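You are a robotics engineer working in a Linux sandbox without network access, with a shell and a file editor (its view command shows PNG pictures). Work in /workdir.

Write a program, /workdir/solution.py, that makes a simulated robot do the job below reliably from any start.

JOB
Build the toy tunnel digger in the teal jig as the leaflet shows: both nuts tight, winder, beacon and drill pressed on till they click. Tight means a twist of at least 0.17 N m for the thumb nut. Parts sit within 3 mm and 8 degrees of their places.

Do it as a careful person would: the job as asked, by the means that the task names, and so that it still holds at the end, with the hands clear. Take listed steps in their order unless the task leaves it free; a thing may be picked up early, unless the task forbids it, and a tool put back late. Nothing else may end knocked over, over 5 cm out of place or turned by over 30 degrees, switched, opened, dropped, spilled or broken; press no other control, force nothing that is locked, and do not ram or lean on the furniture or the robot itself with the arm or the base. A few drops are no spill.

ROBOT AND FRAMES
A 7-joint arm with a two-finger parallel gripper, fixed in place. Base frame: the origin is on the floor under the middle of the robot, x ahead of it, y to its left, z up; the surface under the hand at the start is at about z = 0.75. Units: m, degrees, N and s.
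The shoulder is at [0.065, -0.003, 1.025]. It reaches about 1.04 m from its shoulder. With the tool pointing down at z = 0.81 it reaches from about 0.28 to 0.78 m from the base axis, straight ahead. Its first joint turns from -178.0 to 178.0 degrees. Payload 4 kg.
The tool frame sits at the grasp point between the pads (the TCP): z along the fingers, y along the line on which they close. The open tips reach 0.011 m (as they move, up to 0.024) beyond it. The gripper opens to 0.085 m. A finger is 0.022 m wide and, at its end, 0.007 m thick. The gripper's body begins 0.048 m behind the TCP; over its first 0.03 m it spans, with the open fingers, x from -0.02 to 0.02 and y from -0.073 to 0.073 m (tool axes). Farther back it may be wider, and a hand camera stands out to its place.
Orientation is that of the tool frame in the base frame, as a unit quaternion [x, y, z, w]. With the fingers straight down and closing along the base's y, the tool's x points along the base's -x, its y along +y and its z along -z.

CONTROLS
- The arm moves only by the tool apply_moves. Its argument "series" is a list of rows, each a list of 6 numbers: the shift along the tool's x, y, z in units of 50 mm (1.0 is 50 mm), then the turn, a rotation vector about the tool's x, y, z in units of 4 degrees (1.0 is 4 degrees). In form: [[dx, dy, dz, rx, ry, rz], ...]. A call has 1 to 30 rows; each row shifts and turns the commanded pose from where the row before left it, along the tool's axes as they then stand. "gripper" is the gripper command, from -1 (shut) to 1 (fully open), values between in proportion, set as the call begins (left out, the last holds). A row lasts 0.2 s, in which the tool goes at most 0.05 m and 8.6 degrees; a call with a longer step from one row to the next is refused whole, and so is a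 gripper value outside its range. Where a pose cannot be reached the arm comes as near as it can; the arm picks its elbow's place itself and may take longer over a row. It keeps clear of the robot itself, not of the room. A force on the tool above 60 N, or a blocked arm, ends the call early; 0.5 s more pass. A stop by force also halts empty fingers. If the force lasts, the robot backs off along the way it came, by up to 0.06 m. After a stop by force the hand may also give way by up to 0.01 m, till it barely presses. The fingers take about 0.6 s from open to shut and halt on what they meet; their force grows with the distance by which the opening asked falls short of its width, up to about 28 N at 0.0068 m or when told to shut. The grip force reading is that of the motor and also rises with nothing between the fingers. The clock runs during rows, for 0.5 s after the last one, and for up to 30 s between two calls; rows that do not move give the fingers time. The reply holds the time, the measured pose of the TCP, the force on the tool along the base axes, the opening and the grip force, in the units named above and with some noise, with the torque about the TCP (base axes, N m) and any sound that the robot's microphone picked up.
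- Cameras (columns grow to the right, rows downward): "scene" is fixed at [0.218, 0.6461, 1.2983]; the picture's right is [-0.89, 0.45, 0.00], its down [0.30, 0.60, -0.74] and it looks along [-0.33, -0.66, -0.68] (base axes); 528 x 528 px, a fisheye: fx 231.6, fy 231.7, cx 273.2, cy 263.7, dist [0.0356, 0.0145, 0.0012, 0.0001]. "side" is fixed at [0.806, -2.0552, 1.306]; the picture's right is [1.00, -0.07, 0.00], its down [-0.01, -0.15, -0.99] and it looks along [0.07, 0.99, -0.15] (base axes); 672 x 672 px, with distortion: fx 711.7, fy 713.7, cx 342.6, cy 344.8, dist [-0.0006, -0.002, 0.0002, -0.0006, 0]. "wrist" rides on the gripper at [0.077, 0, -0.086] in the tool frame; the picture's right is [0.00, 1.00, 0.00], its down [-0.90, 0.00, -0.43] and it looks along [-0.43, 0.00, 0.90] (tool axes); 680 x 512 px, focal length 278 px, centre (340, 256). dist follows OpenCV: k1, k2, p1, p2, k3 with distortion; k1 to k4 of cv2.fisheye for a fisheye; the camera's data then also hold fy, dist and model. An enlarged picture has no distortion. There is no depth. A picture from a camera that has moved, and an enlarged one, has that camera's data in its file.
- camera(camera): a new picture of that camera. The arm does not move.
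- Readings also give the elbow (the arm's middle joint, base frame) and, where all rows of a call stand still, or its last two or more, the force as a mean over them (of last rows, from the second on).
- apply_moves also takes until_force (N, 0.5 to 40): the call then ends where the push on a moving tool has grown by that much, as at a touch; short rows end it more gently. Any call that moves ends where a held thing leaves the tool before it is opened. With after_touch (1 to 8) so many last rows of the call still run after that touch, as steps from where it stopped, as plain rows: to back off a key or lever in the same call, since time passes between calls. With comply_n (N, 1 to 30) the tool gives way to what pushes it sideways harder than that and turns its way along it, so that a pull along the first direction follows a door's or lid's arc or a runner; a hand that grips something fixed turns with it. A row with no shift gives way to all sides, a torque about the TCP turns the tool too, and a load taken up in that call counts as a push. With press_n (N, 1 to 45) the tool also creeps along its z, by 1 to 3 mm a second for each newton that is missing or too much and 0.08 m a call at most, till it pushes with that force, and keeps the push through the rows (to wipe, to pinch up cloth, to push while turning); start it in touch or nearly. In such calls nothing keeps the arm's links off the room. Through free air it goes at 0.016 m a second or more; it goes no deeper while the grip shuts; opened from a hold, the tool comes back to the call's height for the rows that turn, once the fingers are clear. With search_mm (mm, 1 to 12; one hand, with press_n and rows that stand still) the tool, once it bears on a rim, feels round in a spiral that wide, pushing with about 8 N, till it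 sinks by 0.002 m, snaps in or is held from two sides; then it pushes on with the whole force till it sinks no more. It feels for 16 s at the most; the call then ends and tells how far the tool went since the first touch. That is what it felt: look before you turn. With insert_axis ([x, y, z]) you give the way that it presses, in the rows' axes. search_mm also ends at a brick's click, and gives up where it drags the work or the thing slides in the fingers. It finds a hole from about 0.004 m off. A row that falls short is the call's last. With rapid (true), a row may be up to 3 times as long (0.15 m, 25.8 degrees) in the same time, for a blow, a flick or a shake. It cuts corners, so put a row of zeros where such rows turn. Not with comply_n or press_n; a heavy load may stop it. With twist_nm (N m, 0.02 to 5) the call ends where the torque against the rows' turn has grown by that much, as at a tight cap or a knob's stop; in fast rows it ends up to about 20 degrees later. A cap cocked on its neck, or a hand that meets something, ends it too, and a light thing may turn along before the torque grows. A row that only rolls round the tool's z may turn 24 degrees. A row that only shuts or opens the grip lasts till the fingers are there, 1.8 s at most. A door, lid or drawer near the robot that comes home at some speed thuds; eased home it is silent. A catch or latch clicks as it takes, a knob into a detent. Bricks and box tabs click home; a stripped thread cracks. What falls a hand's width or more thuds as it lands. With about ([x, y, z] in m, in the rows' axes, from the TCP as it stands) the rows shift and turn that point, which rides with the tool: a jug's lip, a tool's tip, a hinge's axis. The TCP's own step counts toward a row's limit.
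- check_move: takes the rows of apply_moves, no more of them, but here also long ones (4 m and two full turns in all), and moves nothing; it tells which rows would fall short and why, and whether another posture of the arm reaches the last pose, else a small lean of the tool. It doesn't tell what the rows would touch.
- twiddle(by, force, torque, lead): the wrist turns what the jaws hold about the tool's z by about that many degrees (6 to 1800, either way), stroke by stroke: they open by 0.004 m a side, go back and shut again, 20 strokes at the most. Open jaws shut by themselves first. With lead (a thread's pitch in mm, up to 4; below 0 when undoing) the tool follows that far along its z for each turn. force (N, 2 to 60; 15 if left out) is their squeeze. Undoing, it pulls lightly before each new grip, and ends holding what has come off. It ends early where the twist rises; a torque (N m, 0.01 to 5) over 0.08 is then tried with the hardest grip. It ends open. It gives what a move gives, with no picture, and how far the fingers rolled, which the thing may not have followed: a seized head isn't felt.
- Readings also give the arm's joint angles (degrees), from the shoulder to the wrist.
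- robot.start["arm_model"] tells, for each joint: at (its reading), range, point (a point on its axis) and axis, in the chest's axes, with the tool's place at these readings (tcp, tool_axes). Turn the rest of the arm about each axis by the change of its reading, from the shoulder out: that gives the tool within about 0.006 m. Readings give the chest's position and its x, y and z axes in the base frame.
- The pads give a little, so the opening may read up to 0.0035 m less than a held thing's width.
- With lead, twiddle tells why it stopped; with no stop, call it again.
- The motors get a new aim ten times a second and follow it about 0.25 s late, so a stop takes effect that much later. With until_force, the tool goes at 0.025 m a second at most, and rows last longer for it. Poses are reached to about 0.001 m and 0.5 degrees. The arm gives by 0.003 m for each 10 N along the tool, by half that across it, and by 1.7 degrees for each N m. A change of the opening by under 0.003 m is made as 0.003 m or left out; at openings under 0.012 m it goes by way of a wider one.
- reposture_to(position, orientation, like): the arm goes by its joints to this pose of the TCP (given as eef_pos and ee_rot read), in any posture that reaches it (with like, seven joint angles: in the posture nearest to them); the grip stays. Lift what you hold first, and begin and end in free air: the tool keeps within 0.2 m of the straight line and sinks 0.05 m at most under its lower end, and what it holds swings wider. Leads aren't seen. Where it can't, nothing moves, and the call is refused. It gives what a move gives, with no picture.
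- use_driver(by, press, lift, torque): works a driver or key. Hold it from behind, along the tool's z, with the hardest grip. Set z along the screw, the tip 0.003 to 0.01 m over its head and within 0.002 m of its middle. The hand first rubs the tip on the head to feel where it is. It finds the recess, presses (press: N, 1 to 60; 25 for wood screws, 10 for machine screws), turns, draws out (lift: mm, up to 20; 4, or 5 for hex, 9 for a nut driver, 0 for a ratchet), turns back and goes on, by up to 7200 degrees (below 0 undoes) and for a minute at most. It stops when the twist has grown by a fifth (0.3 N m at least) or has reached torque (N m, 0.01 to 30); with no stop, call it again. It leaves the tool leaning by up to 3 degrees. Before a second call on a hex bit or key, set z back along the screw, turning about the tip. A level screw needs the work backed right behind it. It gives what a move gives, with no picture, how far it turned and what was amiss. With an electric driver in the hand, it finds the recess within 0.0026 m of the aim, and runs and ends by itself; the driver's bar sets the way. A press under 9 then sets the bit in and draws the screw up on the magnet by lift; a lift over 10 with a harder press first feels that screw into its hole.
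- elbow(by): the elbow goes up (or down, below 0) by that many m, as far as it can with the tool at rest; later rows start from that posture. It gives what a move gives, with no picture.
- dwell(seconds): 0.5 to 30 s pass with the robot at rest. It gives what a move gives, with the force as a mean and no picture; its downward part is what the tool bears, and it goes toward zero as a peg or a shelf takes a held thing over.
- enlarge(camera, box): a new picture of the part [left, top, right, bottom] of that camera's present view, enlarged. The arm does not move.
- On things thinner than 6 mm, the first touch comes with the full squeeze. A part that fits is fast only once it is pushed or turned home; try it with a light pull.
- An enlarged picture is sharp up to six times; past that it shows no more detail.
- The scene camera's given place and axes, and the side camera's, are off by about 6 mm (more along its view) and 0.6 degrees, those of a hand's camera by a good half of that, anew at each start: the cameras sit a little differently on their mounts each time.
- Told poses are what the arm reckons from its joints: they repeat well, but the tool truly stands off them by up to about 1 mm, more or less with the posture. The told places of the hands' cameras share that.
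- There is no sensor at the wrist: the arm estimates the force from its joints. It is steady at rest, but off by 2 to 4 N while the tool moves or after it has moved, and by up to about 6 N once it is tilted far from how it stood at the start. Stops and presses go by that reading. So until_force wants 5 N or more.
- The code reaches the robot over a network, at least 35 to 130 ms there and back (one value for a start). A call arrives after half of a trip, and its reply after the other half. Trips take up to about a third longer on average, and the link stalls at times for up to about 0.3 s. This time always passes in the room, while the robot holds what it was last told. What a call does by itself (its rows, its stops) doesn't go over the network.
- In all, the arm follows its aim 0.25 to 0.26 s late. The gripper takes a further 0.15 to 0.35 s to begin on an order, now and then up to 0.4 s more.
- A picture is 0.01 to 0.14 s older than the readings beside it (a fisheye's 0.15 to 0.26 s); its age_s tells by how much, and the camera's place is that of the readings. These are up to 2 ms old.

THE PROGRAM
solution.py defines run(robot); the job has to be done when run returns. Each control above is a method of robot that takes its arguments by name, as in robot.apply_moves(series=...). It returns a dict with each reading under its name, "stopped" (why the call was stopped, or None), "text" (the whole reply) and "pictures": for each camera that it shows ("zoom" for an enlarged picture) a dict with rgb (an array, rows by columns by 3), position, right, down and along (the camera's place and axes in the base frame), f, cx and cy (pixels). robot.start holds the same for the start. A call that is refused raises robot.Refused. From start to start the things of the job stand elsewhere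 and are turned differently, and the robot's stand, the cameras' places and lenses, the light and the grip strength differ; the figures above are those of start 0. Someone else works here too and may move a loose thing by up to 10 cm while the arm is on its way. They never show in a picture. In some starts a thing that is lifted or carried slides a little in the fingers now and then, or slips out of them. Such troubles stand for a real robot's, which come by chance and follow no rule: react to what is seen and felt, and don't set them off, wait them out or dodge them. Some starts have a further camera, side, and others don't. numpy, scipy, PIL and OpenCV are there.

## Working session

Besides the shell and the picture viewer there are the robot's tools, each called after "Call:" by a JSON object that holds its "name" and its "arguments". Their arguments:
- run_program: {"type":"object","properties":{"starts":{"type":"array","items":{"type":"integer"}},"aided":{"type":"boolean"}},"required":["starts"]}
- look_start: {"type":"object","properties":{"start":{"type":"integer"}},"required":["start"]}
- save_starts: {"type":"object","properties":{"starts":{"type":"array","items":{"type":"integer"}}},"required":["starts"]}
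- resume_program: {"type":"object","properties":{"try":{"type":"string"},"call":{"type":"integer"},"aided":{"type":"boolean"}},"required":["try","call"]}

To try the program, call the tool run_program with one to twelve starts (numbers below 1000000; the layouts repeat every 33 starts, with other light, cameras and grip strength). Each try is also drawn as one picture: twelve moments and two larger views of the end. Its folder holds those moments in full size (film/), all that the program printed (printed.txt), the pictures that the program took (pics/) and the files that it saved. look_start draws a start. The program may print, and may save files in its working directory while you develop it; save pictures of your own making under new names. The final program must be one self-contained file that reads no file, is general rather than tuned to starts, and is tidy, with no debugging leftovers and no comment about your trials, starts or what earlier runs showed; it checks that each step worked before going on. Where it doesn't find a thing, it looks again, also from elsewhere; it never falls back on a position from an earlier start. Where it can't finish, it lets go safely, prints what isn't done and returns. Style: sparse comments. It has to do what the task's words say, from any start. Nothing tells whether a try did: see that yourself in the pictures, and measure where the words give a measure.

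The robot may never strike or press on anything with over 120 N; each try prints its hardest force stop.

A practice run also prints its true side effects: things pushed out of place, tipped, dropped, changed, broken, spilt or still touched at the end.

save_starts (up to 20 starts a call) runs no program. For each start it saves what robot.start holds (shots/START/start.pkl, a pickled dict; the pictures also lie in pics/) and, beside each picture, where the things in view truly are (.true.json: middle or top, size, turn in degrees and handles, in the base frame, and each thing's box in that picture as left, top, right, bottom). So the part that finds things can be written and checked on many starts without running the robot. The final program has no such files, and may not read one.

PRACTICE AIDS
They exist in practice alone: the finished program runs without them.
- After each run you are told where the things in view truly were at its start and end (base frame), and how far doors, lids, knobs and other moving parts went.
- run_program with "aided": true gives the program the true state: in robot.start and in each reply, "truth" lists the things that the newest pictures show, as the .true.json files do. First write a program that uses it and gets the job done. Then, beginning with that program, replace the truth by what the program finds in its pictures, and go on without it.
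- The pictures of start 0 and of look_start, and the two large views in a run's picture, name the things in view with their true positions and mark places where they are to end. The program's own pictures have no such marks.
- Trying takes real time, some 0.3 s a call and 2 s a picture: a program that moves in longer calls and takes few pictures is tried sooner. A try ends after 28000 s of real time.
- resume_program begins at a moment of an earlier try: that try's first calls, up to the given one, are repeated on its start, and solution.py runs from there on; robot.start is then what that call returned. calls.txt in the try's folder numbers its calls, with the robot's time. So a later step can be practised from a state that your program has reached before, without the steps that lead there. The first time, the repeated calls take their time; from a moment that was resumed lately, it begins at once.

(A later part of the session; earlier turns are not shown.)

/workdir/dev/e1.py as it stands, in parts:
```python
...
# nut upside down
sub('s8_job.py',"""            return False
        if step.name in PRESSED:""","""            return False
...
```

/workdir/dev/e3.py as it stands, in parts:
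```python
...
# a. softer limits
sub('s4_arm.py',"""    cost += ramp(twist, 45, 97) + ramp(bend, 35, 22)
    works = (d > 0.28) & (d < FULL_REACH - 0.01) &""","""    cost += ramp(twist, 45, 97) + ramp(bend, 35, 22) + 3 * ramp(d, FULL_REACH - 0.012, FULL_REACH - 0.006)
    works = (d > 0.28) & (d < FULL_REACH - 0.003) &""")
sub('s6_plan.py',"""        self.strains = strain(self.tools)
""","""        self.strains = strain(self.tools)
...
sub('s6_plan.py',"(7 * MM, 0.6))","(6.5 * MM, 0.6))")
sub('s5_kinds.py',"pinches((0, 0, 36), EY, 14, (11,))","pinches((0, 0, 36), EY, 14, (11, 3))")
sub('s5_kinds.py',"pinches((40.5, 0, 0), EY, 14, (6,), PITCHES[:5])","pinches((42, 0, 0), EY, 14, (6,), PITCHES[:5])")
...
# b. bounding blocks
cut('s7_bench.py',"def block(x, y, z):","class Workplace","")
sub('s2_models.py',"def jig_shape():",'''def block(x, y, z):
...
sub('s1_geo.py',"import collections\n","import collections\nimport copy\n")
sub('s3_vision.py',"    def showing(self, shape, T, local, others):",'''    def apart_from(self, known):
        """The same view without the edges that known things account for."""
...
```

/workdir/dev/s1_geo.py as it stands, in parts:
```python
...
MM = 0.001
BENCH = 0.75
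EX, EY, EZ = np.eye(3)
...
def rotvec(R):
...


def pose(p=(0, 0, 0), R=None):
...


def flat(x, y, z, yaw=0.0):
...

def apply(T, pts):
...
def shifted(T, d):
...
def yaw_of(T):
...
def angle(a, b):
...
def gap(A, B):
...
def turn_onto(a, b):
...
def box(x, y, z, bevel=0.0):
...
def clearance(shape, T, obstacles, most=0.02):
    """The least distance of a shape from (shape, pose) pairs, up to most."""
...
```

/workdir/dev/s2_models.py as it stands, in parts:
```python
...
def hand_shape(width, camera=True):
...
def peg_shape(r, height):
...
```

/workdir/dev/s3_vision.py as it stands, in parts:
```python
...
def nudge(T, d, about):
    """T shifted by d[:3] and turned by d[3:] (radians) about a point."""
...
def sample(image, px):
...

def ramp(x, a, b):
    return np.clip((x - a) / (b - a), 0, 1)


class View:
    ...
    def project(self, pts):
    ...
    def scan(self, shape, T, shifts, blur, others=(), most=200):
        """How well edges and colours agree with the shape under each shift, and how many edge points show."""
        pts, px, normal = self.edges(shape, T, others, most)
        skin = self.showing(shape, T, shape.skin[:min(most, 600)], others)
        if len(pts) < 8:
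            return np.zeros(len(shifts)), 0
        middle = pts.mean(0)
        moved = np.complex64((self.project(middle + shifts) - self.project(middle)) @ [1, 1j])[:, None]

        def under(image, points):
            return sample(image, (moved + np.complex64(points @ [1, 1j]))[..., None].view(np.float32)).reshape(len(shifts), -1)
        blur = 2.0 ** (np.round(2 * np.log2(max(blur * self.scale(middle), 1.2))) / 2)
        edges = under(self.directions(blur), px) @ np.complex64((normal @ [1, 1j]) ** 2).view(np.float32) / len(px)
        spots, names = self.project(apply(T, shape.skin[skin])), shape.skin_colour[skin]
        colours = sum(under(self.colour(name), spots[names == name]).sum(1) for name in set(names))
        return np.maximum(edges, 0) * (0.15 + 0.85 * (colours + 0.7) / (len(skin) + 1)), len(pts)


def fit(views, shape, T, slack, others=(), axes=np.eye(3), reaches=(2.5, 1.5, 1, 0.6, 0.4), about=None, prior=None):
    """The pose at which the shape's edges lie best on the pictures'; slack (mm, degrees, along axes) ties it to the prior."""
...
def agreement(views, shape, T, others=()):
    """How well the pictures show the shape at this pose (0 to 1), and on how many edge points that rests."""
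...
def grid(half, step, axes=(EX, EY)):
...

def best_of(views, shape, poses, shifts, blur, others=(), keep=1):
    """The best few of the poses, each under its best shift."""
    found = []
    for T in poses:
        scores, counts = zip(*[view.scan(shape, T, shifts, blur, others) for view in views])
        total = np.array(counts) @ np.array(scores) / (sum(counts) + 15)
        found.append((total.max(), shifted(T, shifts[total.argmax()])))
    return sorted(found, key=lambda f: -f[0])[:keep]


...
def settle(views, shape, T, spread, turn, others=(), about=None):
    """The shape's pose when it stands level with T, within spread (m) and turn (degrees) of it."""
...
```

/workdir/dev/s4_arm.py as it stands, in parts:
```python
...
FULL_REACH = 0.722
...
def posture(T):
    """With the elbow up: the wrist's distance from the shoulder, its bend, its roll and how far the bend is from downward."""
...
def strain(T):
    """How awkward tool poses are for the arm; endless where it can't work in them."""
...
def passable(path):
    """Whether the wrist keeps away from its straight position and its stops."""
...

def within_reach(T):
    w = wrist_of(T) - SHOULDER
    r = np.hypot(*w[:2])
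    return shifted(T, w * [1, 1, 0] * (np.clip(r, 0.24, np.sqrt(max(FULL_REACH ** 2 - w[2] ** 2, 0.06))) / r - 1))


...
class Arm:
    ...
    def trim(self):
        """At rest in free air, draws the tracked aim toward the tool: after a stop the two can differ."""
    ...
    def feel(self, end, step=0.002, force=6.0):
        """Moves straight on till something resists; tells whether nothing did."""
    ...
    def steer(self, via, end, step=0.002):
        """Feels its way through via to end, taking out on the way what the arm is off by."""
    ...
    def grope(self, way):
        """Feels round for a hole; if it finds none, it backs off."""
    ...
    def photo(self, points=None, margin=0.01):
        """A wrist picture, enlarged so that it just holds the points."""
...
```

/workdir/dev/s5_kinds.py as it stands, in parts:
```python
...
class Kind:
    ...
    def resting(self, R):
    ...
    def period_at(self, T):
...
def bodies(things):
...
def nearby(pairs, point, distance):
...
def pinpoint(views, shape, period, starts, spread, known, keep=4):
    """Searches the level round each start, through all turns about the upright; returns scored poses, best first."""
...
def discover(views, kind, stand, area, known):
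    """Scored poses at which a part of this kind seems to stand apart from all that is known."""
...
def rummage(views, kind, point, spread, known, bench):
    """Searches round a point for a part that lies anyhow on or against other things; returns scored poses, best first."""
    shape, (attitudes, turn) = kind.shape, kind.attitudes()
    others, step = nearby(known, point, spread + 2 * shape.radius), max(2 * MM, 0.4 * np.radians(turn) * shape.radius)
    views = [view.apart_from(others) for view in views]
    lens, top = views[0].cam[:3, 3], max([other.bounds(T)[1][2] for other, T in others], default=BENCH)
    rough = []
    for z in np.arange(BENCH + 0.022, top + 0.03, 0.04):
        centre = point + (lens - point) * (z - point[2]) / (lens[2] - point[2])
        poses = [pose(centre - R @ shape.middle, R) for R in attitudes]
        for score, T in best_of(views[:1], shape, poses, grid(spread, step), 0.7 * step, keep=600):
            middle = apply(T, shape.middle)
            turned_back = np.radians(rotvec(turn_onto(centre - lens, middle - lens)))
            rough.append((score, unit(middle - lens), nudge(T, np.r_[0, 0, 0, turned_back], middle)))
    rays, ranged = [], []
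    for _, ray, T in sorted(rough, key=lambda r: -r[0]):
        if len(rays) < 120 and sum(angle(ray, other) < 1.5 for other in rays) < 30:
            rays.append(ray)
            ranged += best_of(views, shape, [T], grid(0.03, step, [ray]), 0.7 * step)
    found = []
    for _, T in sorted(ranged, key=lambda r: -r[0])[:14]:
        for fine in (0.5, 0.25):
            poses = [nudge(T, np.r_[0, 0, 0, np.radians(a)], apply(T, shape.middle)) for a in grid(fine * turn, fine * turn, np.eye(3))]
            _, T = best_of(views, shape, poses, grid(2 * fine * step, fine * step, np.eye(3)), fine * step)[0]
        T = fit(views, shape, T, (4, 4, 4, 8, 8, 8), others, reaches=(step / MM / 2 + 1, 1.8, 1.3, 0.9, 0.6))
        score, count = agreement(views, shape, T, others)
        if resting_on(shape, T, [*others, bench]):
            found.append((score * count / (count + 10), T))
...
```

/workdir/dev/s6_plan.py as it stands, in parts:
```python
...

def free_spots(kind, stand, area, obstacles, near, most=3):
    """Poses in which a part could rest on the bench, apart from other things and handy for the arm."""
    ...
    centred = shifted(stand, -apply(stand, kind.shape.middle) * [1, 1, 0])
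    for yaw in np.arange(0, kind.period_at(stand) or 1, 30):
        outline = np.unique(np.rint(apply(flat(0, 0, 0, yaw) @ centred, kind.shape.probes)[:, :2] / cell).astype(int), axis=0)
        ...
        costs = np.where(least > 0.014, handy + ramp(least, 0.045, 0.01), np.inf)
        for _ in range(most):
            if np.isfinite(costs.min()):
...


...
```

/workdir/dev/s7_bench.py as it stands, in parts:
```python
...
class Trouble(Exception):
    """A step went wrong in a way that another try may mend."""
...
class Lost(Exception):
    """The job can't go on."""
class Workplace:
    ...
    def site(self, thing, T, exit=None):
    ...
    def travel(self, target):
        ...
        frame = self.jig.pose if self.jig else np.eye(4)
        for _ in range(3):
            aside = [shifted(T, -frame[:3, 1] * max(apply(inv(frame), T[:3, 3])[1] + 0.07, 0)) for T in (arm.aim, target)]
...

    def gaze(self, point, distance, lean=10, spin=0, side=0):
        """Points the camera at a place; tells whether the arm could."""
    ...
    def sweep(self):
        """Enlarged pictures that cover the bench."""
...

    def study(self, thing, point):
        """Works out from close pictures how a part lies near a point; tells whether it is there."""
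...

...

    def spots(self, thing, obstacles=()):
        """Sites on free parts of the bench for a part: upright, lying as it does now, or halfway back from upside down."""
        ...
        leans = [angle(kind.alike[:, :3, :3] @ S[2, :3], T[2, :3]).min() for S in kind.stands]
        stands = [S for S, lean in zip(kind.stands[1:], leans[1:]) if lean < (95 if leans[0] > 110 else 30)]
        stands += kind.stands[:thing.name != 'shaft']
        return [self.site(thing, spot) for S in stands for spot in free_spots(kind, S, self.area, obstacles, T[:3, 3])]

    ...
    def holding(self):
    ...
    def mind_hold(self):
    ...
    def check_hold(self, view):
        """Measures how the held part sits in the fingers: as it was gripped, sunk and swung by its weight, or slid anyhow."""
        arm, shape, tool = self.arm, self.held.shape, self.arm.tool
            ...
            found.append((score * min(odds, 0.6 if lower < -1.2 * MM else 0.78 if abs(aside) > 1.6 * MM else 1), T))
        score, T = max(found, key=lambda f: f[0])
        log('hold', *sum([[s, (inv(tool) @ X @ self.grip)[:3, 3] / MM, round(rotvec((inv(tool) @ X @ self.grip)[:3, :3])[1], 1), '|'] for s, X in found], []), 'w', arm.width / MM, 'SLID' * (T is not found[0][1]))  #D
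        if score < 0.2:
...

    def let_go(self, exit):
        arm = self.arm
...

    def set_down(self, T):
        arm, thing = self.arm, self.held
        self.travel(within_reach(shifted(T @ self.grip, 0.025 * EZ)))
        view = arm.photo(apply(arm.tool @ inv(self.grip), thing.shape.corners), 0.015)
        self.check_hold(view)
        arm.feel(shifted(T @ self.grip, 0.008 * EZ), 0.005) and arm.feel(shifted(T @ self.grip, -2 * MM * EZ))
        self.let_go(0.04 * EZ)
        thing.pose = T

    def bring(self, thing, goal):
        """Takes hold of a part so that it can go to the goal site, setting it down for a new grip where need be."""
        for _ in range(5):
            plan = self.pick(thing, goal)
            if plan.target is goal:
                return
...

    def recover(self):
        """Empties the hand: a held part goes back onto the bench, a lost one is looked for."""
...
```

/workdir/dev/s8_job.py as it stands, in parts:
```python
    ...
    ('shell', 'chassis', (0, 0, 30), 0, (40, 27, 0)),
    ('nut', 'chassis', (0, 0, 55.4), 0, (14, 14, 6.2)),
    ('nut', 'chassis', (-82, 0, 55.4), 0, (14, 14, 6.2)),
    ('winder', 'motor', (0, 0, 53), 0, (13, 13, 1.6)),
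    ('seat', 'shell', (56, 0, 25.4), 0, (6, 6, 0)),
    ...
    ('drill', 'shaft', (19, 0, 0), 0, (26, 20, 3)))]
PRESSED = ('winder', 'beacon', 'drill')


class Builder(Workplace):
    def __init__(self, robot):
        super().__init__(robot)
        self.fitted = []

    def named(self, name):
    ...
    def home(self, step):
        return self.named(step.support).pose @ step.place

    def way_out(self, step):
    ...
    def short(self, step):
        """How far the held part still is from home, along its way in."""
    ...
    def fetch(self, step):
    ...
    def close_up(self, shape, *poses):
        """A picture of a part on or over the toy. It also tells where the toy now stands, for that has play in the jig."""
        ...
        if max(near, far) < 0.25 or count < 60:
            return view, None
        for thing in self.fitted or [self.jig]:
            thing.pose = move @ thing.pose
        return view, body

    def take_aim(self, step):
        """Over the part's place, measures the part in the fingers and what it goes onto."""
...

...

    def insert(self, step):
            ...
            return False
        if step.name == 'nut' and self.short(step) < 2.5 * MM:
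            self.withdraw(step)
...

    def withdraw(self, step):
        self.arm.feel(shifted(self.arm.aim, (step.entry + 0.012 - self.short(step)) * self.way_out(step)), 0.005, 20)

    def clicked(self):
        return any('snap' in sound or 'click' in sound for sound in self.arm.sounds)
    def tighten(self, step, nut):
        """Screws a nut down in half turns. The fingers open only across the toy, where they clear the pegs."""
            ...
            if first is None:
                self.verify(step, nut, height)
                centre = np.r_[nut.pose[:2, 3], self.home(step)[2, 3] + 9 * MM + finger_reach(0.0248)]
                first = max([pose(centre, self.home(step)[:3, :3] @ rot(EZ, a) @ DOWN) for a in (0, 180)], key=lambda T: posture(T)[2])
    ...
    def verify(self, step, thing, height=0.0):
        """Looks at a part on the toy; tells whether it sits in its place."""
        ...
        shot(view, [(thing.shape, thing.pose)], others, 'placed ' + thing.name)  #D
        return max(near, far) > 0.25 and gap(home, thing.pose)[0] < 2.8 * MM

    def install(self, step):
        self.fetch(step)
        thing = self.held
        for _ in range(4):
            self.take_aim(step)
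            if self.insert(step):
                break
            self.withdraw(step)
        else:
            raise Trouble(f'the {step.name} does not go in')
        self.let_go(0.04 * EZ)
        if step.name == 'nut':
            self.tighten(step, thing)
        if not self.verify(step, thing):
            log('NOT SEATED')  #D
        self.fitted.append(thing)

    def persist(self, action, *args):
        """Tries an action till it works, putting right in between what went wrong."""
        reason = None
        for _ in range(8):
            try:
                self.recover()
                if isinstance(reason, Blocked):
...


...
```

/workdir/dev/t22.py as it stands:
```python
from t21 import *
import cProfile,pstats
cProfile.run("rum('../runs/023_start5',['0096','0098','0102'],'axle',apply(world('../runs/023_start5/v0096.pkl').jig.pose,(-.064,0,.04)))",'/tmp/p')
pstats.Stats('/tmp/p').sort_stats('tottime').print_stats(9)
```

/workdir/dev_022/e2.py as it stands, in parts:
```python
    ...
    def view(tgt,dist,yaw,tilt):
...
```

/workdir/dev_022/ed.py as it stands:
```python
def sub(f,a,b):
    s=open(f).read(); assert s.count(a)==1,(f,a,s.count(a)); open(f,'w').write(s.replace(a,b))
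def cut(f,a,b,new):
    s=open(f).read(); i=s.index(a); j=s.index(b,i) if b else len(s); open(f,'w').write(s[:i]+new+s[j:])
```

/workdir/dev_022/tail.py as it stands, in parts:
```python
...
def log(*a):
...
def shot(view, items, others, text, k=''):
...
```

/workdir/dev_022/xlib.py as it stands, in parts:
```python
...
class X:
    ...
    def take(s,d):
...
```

```bash
cd /workdir/dev && python - <<'EOF'
from ed import *
sub('s3_vision.py',"""        moved = np.complex64((self.project(middle + shifts) - self.project(middle)) @ [1, 1j])[:, None]

        def under(image, points):
            return sample(image, (moved + np.complex64(points @ [1, 1j]))[..., None].view(np.float32)).reshape(len(shifts), -1)
""","""        moved = packed(self.project(middle + shifts) - self.project(middle))[:, None]

        def under(image, points):
            places = (moved + packed(points))[..., None].view(np.int16)
            return cv2.remap(image, places, None, cv2.INTER_NEAREST).reshape(len(shifts), -1)
""")
sub('s3_vision.py',"def ramp(",'''def packed(px):
    """Pixel places as single numbers that can be added."""
    return np.int32(np.rint(px).clip(-9000, 9000) @ [1, 65536])


def ramp(''')
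sub('s3_vision.py',"def best_of(views, shape, poses, shifts, blur, others=(), keep=1):","def best_of(views, shape, poses, shifts, blur, others=(), keep=1, most=200):")
sub('s3_vision.py',"view.scan(shape, T, shifts, blur, others) for view in views])\n        total","view.scan(shape, T, shifts, blur, others, most) for view in views])\n        total")
sub('s5_kinds.py',"0.7 * step, keep=600):","0.7 * step, keep=600, most=100):")
sub('s5_kinds.py',"fine * step, np.eye(3)), fine * step)[0]","fine * step, np.eye(3)), fine * step, most=120)[0]")
sub('s5_kinds.py',"""    for _, T in sorted(ranged, key=lambda r: -r[0])[:14]:
        for fine""","""    for _, T in sorted(ranged, key=lambda r: -r[0])[:14]:
        if sum(gap(T, other)[0] < 2 * step for _, other in found) > 4:
            continue
        for fine""")
EOF
python t22.py | cut -c1-150 | grep -v '^$'
```

```text
720 8 [0.51, 0.51, 0.51, 0.5, 0.49, 0.22, 0.22, 0.22] 94.15387487411499
[-0.07 -0.01  0.07] 31.05969997950794
Thu Dec 24 06:20:41 2026    /tmp/p
         6928890 function calls (6928882 primitive calls) in 99.093 seconds
   Ordered by: internal time
   List reduced from 383 to 9 due to restriction <9>
   ncalls  tottime  percall  cumtime  percall filename:lineno(function)
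    19359   42.423    0.002   42.423    0.002 {remap}
    31038    7.672    0.000   10.129    0.000 /workdir/dev/s1_geo.py:178(hides)
     7215    6.668    0.001   86.529    0.012 /workdir/dev/s3_vision.py:164(scan)
   221850    3.823    0.000    3.823    0.000 {method 'reduce' of 'numpy.ufunc' objects}
   184151    2.639    0.000    2.695    0.000 /workdir/dev/s1_geo.py:55(apply)
    18684    2.155    0.000   46.050    0.002 /workdir/dev/s3_vision.py:173(under)
      245    1.865    0.008    2.374    0.010 /workdir/dev/s1_geo.py:170(depth)
    56727    1.856    0.000    6.034    0.000 /workdir/dev/s3_vision.py:50(project)
```

```bash
cd /workdir/dev && python - <<'EOF'
import cv2,numpy as np,time
cv2.setNumThreads(1); print(cv2.__version__)
img=np.random.rand(512,680,2).astype('f4'); c=img.view('c8')[...,0]; g=img[...,0].copy()
mx,my=np.mgrid[-200:200:8,-200:200:8].reshape(2,-1); px,py=np.random.randint(250,400,(2,100))
def tm(f):
    t=time.time()
    for _ in range(20): f()
    return round((time.time()-t)/20*1000,2)
pk=lambda x,y:np.int32(x+65536*y)
print('remap16',tm(lambda:cv2.remap(img,(pk(mx,my)[:,None]+pk(px,py))[...,None].view('i2'),None,0)),tm(lambda:cv2.remap(g,(pk(mx,my)[:,None]+pk(px,py))[...,None].view('i2'),None,0)))
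print('take',tm(lambda:c.take((mx+680*my)[:,None]+(px+680*py),mode='clip')),tm(lambda:g.take((mx+680*my)[:,None]+(px+680*py),mode='clip')))
EOF
```

```text
4.12.0
remap16 5.09 1.73
take 4.05 1.75
```

```bash
cd /workdir/dev && cat > e4.py <<'EOF'
from ed import *
cut('s7_bench.py',"    def study(self","    def spots(self",'''    def study(self, thing, point, spread):
        """Works out from close pictures how a part lies round a point; tells whether it is there."""
        kind, shape, views, known = thing.kind, thing.shape, [], self.known()
        half = spread + min(shape.radius, 0.08)
        for lean, side in ((0, 0), (10, 28), (10, -28), (35, 0)):
            if len(views) < 3 and self.gaze(point, 0.19 + half, lean, 0, side):
                views.append(self.arm.photo(point + grid(half, half, (EX, EY, 0.5 * EZ))))
        starts = [shifted(stand, np.r_[(point - apply(stand, shape.middle))[:2], BENCH]) for stand in kind.stands]
        found = [f for T in starts for f in pinpoint(views, shape, kind.period_at(T), [T], spread, known)]
        if views and nearby(known, point, half) and all(score < 0.55 for score, _ in found):
            found += [(0.88 * score, T) for score, T in rummage(views, kind, point, spread, known, self.bench)]
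        score, T = max(found, key=lambda f: f[0], default=(0, None))
        log('study', thing.name, len(views), spread, sorted([round(f[0], 2) for f in found])[::-1][:12], T is not None and (angle(T[:3, 2], EZ), apply(inv(self.jig.pose) @ T, shape.middle)))  #D
        [shot(v, [(shape, T)] if score else [], nearby(known, point, 0.1), 'study ' + thing.name, k) for k, v in enumerate(views)]  #D
        if score > 0.3:
            thing.pose = T
        return score > 0.3

    def leads(self, thing):
        """Places (point, spread) where a missing part may be: round its last place, on the toy, then all over the bench."""
        kind, centre = thing.kind, np.r_[apply(thing.pose, thing.shape.middle)[:2], BENCH]
        area = self.area[0], self.area[1] - [0.08, 0], self.area[2]

        def shown(views, most):
            found = sorted([f for stand in kind.stands for f in discover(views, kind, stand, area, self.known())], key=lambda f: -f[0])
            log('search', thing.name, len(views), [(round(f[0], 2), (f[1][:3, 3] - centre) / MM) for f in found[:3]])  #D
            return [(apply(T, kind.shape.middle), max(0.012, 0.4 * kind.shape.radius))
                    for score, T in found[:most] if score > max(0.1, 0.45 * found[0][0])]
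        for spin in (0, 70):
            if self.gaze(centre, 0.36, 0, spin):
                corners = apply(flat(*centre, yaw_of(self.arm.tool)), box((-0.11, 0.11), (-0.14, 0.14), (0, 0)))
                yield from shown([self.arm.photo(corners)], 4)
            if nearby(self.known(), centre + 0.02 * EZ, 0.07):
                yield centre + 0.035 * EZ, 0.07
        yield from shown(self.sweep(), 8)
        for u in (-0.07, 0.07):
            yield apply(self.jig.pose, (u, 0, 0.05)), 0.07

    def search(self, thing):
        tried = []
        self.things.remove(thing)
        try:
            for point, spread in self.leads(thing):
                if not any(np.linalg.norm(point - p) < 0.012 and spread <= s for p, s in tried):
                    tried.append((point, spread))
                    if self.study(thing, point, spread):
                        return
        finally:
            self.things.append(thing)
        raise Lost(f'the {thing.name} was not found')

''')
sub('s7_bench.py',"if lean < (95 if leans[0] > 110 else 30)]","if lean < (95 if leans[0] > 110 else 50)]")
# hold
sub('s7_bench.py','''as it was gripped, sunk and swung by its weight, or slid anyhow."""''','''as it was gripped, sunk and swung by its weight, slid or twisted.
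        Tells whether it could be made out."""''')
cut('s7_bench.py',"        score, T = max(found, key=lambda f: f[0])\n        log('hold'","    def let_go(",'''        if all(score < 0.3 for score, _ in found):
            turns = itertools.product(range(-21, 22, 3), range(-60, 61, 6), (-8, -4, 0, 4, 8))
            poses = [nudge(expected, np.r_[0, 0, 0, axes @ np.radians(a)], centre) for a in turns]
            shifts = grid(0.012, 0.0015, (axes[:, 0], down)) + 0.006 * down
            for _, T in best_of([view], shape, poses, shifts, 1.3 * MM, keep=6, most=100):
                T = fit([view], shape, T, (3, 2, 3, 4, 4, 4), others, axes, about=centre)
                found.append((0.7 * agreement([view], shape, T, others)[0], T))
        score, T = max(found, key=lambda f: f[0])
        log('hold', *sum([[s, (inv(tool) @ X @ self.grip)[:3, 3] / MM, round(rotvec((inv(tool) @ X @ self.grip)[:3, :3])[1], 1), '|'] for s, X in found[:3]], []), 'w', arm.width / MM, 'SLID' * (T is not found[0][1]), *([score, rotvec((inv(tool) @ T @ self.grip)[:3, :3])] if len(found) > 3 else []))  #D
        len(found) > 3 and shot(view, [(shape, T)], others, 'twisted', 't')  #D
        if score > 0.12:
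            self.grip, self.held.pose = inv(T) @ tool, T
        return score > 0.2

''')
cut('s7_bench.py',"    def set_down(self, T):","    def bring(",'''    def set_down(self, T):
        arm, thing = self.arm, self.held
        self.travel(within_reach(shifted(T @ self.grip, 0.025 * EZ)))
        before = self.grip
        self.check_hold(arm.photo(apply(arm.tool @ inv(self.grip), thing.shape.corners), 0.015))
        obstacles = self.known(thing) + self.walls + [self.bench]
        if not (workable(T @ self.grip) and clearance(hand_shape(self.opening), T @ self.grip, obstacles) > 0):
            T = T @ before @ inv(self.grip)
            T = shifted(T, (BENCH - apply(T, thing.shape.corners)[:, 2].min()) * EZ)
        arm.feel(shifted(T @ self.grip, 0.008 * EZ), 0.005) and arm.feel(shifted(T @ self.grip, -2 * MM * EZ))
        self.let_go(0.04 * EZ)
        thing.pose = T

''')
cut('s7_bench.py',"    def recover(self):",None,'''    def resting_place(self):
        """Where the held part can be put on the bench: in one of its stands if the hand can do that, else as it hangs."""
        thing, tool = self.held, self.arm.tool
        thing.pose = tool @ inv(self.grip)
        hanging = thing.kind.resting(turn_onto(thing.pose[2, :3], EZ))
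        obstacles = self.known(thing) + self.walls + [self.bench]
        for places in ([site.pose @ S for site in self.spots(thing) for S in thing.kind.alike],
                       free_spots(thing.kind, hanging, self.area, self.known(thing), tool[:3, 3], period=360)):
            for T in sorted(places, key=lambda T: strain(T @ self.grip) + 2 * gap(T, tool)[0]):
                if np.isfinite(strain(T @ self.grip)) and clearance(hand_shape(self.opening), T @ self.grip, obstacles) > 0.5 * MM:
                    return T
        raise Lost(f'there is no room to put the {thing.name} down')

    def recover(self):
        """Empties the hand: a held part goes back onto the bench, a lost one is looked for."""
        thing, arm = self.held, self.arm
        if self.holding():
            self.set_down(self.resting_place())
        elif thing:
            log('DROPPED', thing.name, apply(inv(self.jig.pose), arm.tool[:3, 3]), arm.sounds)  #D
            self.held, thing.pose = None, arm.tool @ inv(self.grip)
            thing.pose = flat(*thing.pose[:2, 3], BENCH) @ thing.kind.stands[0]
            self.search(thing)
''')
sub('s6_plan.py',"def free_spots(kind, stand, area, obstacles, near, most=3):","def free_spots(kind, stand, area, obstacles, near, period):")
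sub('s6_plan.py',"np.arange(0, kind.period_at(stand) or 1, 30)","np.arange(0, period or 1, 30)")
sub('s6_plan.py',"for _ in range(most):","for _ in range(3):")
sub('s7_bench.py',"free_spots(kind, S, self.area, obstacles, T[:3, 3])]","free_spots(kind, S, self.area, obstacles, T[:3, 3], kind.period_at(S))]")
sub('s4_arm.py',"def within_reach(T):",'''def workable(T):
    """Whether the arm can still take a pose that has drifted from what was planned."""
    return passable([T]) and posture(T)[0] < FULL_REACH + 0.004


def within_reach(T):''')
# job
sub('s8_job.py',"""    ('nut', 'chassis', (0, 0, 55.4), 0, (14, 14, 6.2)),
    ('nut', 'chassis', (-82, 0, 55.4), 0, (14, 14, 6.2)),
    ('winder', 'motor', (0, 0, 53), 0, (13, 13, 1.6)),""","""    ('nut', 'shell', (0, 0, 25.4), 0, (23, 14, 6.2)),
    ('nut', 'shell', (-82, 0, 25.4), 0, (23, 14, 6.2)),
    ('winder', 'shell', (-40, 0, 26), 0, (19, 13, 1.6)),""")
sub('s8_job.py',"PRESSED = ('winder', 'beacon', 'drill')\n","PRESSED = ('winder', 'beacon', 'drill')\nPEGS = {'nut': (3, 13.6), 'winder': (2.5, 12)}\n")
sub('s8_job.py',"        self.fitted = []\n","        self.fitted, self.peg_offset = [], np.eye(4)\n")
sub('s8_job.py',"        return self.named(step.support).pose @ step.place\n","        return self.named(step.support).pose @ step.place @ self.peg_offset\n")
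cut('s8_job.py',"    def take_aim(","        if step.name == 'nut' and self.short",'''    def find_peg(self, step, view):
        """Measures a peg that comes up through the shell, where it has play."""
        peg, place = peg_shape(*PEGS[step.name]), self.named('shell').pose @ step.place
        others = bodies(t for t in self.things if t is self.held or t.name in ('shell', 'nut'))
        T = settle([view], peg, place, 2.4 * MM, 0, others)
        score, count = agreement([view], peg, T, others)
        log('peg', score, count, (inv(place) @ T)[:3, 3] / MM)  #D
        shot(view, [(peg, T), (self.held.shape, self.held.pose)], others[:0], 'over ' + step.name)  #D
        if score > 0.2 and count > 25 and gap(place, T)[0] < 2.8 * MM:
            self.peg_offset = inv(place) @ T
            return True
        return False

    def find_support(self, step, view):
        support, middle = self.named(step.support), self.home(step)[:3, 3]
        others = nearby(self.known(support), middle, 0.2)
        T = fit([view], support.shape, support.pose, (0.8, 0.8, 0, 0, 0, 0.3), others, about=middle, reaches=(1.5, 1, 0.6, 0.4))
        score, count = agreement([view], support.shape, T, others)
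        log('support', support.name, score, count, apply(inv(self.home(step)), (T @ step.place)[:3, 3]) / MM, yaw_of(inv(support.pose) @ T), 'tilt', angle(self.arm.tool[:3, 2], -EZ), 'posture', np.round(posture(self.arm.tool), 2))  #D
        shot(view, [(support.shape, T), (self.held.shape, self.held.pose)], [o for o in others if o[0] is not self.held.shape], 'over ' + step.name)  #D
        if score > 0.15:
            support.pose = T
        return score > 0.15

    def take_aim(self, step):
        """Over the part's place, measures the part in the fingers and what it goes onto."""
        arm, thing = self.arm, self.held

        def hover():
            return shifted(self.home(step), (step.entry + 0.015) * self.way_out(step)) @ self.grip
        for aside in (0, 0.05):
            self.travel(within_reach(shifted(hover(), -aside * self.jig.pose[:3, 1])))
            thing.pose = arm.tool @ inv(self.grip)
            view, located = self.close_up(thing.shape, self.home(step), thing.pose)
            if not self.check_hold(view):
                raise Trouble(f'the {thing.name} lies askew in the fingers')
            if not (workable(self.home(step) @ self.grip)
                    and clearance(hand_shape(arm.width), self.home(step) @ self.grip, self.known(thing)) > -0.7 * MM):
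                raise Trouble(f'the {thing.name} has slid too far in the fingers')
            if located and (self.find_peg if step.name in PEGS else self.find_support)(step, view):
                break
        if np.any(np.greater(gap(arm.aim, within_reach(hover())), (0.008, 3))):
            self.travel(within_reach(hover()))

    def insert(self, step):
        """Brings the held part to rest in its place; tells whether it got there."""
        arm, home, out = self.arm, self.home(step), self.way_out(step)
        inside = step.stop + np.clip((step.snug - step.stop) / 3, 2.2 * MM, 8 * MM)
        arm.sounds = []
        arm.steer(shifted(home, (step.snug + 2 * MM) * out) @ self.grip, shifted(home, -2.5 * MM * out) @ self.grip)
        where = lambda: apply(inv(home), (arm.tool @ inv(self.grip))[:3, 3]) / MM  #D
        log('insert', where(), 'force', arm.force @ home[:3, :3], arm.sounds)  #D
        if inside < self.short(step) < step.snug + 3 * MM and self.holding():
            arm.grope(-out)
            log('  groped', where(), 'force', arm.force @ home[:3, :3], arm.sounds)  #D
        self.mind_hold()
        if self.short(step) > inside:
            return False
''')
sub('s8_job.py',"            return view, None\n","            return view, False\n")
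sub('s8_job.py',"        return view, body\n","        return view, True\n")
sub('s8_job.py',"""self.way_out(step)), 0.005, 20)
""","""self.way_out(step)), 0.005, 20)
        self.arm.trim()
""")
sub('s8_job.py',"""                self.verify(step, nut, height)
""","""                (self.verify if stroke else self.confirm)(step, nut, height)
""")
sub('s8_job.py',"gap(home, thing.pose)[0] < 2.8 * MM\n",'''gap(home, thing.pose)[0] < 3.5 * MM

    def confirm(self, step, thing, height=0.0):
        """Makes sure that a part sits in its place, looking from other sides where one picture leaves doubt."""
        if not self.verify(step, thing, height):
            log('NOT SEATED')  #D
            self.search(thing)
            home, corners = shifted(self.home(step), height * EZ), thing.shape.corners
            if min(np.abs(apply(home @ S, corners) - apply(thing.pose, corners)).max() for S in thing.kind.alike) > 4.5 * MM:
                raise Trouble(f'the {thing.name} is not in its place')
            thing.pose = shifted(home, (apply(thing.pose, thing.shape.middle) - apply(home, thing.shape.middle)) * [1, 1, 0])
''')
cut('s8_job.py',"    def install(","    def persist(",'''    def install(self, step):
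        self.peg_offset = np.eye(4)
        self.fetch(step)
        thing = self.held
        for _ in range(4):
            self.take_aim(step)
            if self.insert(step):
                break
            self.withdraw(step)
        else:
            raise Trouble(f'the {step.name} does not go in')
        self.let_go(0.04 * EZ)
        if step.name == 'nut':
            self.tighten(step, thing)
        (self.verify if step.name in ('nut', *PRESSED) else self.confirm)(step, thing)
        if step.name == 'shell':
            # The shell hides the chassis from now on, and stands on its studs.
            move = thing.pose @ inv(self.home(step))
            for inner in self.fitted:
                inner.pose = move @ inner.pose
        self.fitted.append(thing)

''')
EOF
python e4.py; ./mk.sh 17; python t14.py 3; python t8.py 26 29 18 21 9 10
```

```text
3 [8.4, 3.9] 1s [8.6, 4.0] 1s [8.0, 3.6] 2s [11.9, 9.3, 4.4] 3s [12.1, 6.9] 2s [12.2, 6.8] 3s [15.5, 9.8, 4.2] 3s [9.8, 5.7] 1s
26 L201 r0.54 y-45 t10 nut[10.5]
29 L211 r0.68 y-135 t5 chassis[6.0]
18 L224 r0.68 y-45 t5 chassis[9.5, 3.1] shell[6.6, 2.5]
21 L232 r0.68 y-45 t8 chassis[6.0] shell[8.7, 2.7]
9 hemmed nut 2.9 [-0.   -0.11]
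9 L186 r0.65 y-45 t5 seat[8.0, 4.1]
10 L213 r0.62 y-45 t11 cab[10.4, 2.8]
```

```bash
cd /workdir/dev && ls -la && wc -l s*.py tail.py && cat mk.sh && ls ../runs | tail -30
```

```text
total 372
drwxr-xr-x 3 agent agent  4096 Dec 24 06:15 .
drwxr-xr-x 9 agent agent  4096 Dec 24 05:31 ..
-rw-r--r-- 1 agent agent   590 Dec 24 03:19 a.txt
-rw-r--r-- 1 agent agent   644 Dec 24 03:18 b.txt
drwxr-xr-x 2 agent agent  4096 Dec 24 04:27 bak
-rw-r--r-- 1 agent agent    82 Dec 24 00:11 devview.py
-rw-r--r-- 1 agent agent  1423 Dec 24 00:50 dv.py
-rw-r--r-- 1 agent agent  5462 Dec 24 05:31 e1.py
-rw-r--r-- 1 agent agent  1445 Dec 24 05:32 e2.py
-rw-r--r-- 1 agent agent  7386 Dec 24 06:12 e3.py
-rw-r--r-- 1 agent agent 14425 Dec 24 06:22 e4.py
-rw-r--r-- 1 agent agent   235 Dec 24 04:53 ed.py
-rw-r--r-- 1 agent agent   609 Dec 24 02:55 lg.py
-rw-r--r-- 1 agent agent  2730 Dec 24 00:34 m_big.py
-rw-r--r-- 1 agent agent  1099 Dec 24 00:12 m_jig.py
-rw-r--r-- 1 agent agent  1654 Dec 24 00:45 m_more.py
-rw-r--r-- 1 agent agent  3415 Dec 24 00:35 m_small.py
-rwxr-xr-x 1 agent agent   203 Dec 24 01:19 mk.sh
-rw-r--r-- 1 agent agent   466 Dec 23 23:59 mont.py
-rw-r--r-- 1 agent agent   278 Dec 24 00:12 mount6.pkl
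-rw-r--r-- 1 agent agent   278 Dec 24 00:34 mount6b.pkl
-rw-r--r-- 1 agent agent  3670 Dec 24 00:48 old_dv.py
-rw-r--r-- 1 agent agent  7075 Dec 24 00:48 old_s1.py
-rw-r--r-- 1 agent agent   936 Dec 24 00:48 old_s2.py
-rw-r--r-- 1 agent agent  5798 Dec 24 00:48 old_s3.py
-rw-r--r-- 1 agent agent  1681 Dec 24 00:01 ortho.py
-rw-r--r-- 1 agent agent  1502 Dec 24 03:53 replay.py
-rw-r--r-- 1 agent agent  7880 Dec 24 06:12 s1_geo.py
-rw-r--r-- 1 agent agent  5832 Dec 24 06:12 s2_models.py
-rw-r--r-- 1 agent agent 16850 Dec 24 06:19 s3_vision.py
-rw-r--r-- 1 agent agent  9072 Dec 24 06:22 s4_arm.py
-rw-r--r-- 1 agent agent 12821 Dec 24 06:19 s5_kinds.py
-rw-r--r-- 1 agent agent  6733 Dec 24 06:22 s6_plan.py
-rw-r--r-- 1 agent agent 20304 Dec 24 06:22 s7_bench.py
-rw-r--r-- 1 agent agent 15376 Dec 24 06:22 s8_job.py
-rw-r--r-- 1 agent agent   624 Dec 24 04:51 st.py
-rw-r--r-- 1 agent agent   752 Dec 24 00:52 t1.py
-rw-r--r-- 1 agent agent  1070 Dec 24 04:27 t10.py
-rw-r--r-- 1 agent agent   393 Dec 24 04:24 t11.py
-rw-r--r-- 1 agent agent  1076 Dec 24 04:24 t12.py
-rw-r--r-- 1 agent agent   963 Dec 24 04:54 t13.py
-rw-r--r-- 1 agent agent   741 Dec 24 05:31 t14.py
-rw-r--r-- 1 agent agent   448 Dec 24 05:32 t15.py
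-rw-r--r-- 1 agent agent  1101 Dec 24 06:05 t16.py
-rw-r--r-- 1 agent agent   702 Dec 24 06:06 t17.py
-rw-r--r-- 1 agent agent  1332 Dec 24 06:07 t18.py
-rw-r--r-- 1 agent agent  1303 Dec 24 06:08 t19.py
-rw-r--r-- 1 agent agent  1283 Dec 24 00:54 t2.py
-rw-r--r-- 1 agent agent   709 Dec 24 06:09 t20.py
-rw-r--r-- 1 agent agent   811 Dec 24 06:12 t21.py
-rw-r--r-- 1 agent agent   250 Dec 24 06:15 t22.py
-rw-r--r-- 1 agent agent  2684 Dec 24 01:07 t3.py
-rw-r--r-- 1 agent agent   883 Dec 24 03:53 t4.py
-rw-r--r-- 1 agent agent  1070 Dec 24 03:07 t5.py
-rw-r--r-- 1 agent agent  1396 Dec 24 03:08 t6.py
-rw-r--r-- 1 agent agent   637 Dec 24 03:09 t7.py
-rw-r--r-- 1 agent agent  3162 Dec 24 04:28 t8.py
-rw-r--r-- 1 agent agent   684 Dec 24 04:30 t8_even.txt
-rw-r--r-- 1 agent agent   558 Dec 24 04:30 t8_odd.txt
-rw-r--r-- 1 agent agent  1108 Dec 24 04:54 t9.py
-rw-r--r-- 1 agent agent  1432 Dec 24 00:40 t_hand.py
-rw-r--r-- 1 agent agent   823 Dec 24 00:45 t_wall.py
-rw-r--r-- 1 agent agent  4051 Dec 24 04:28 tail.py
-rw-r--r-- 1 agent agent   245 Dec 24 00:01 truth.py
-rw-r--r-- 1 agent agent   653 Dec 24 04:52 vs.py
-rw-r--r-- 1 agent agent  5013 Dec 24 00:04 xlib.py
  211 s1_geo.py
  128 s2_models.py
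  316 s3_vision.py
  185 s4_arm.py
  214 s5_kinds.py
  127 s6_plan.py
  354 s7_bench.py
  292 s8_job.py
   13 st.py
   58 tail.py
 1898 total
#!/bin/bash
# mk.sh UNTIL [RESUME]
cd /workdir/dev; (cat s[1-8]_*.py tail.py; echo "UNTIL=${1:-17}"; echo "RESUME='${2}'"; cat extra.py 2>/dev/null) > ../solution.py; python -m py_compile ../solution.py
020_start0
020_start1
020_start10
020_start16
020_start3
020_start7
021_start0
021_start16
021_start2
021_start26
021_start3
021_start7
022_start14
022_start16
022_start2
022_start29
022_start4
022_start9
023_start11
023_start12
023_start15
023_start17
023_start18
023_start19
023_start21
023_start23
023_start29
023_start5
023_start6
023_start9
```

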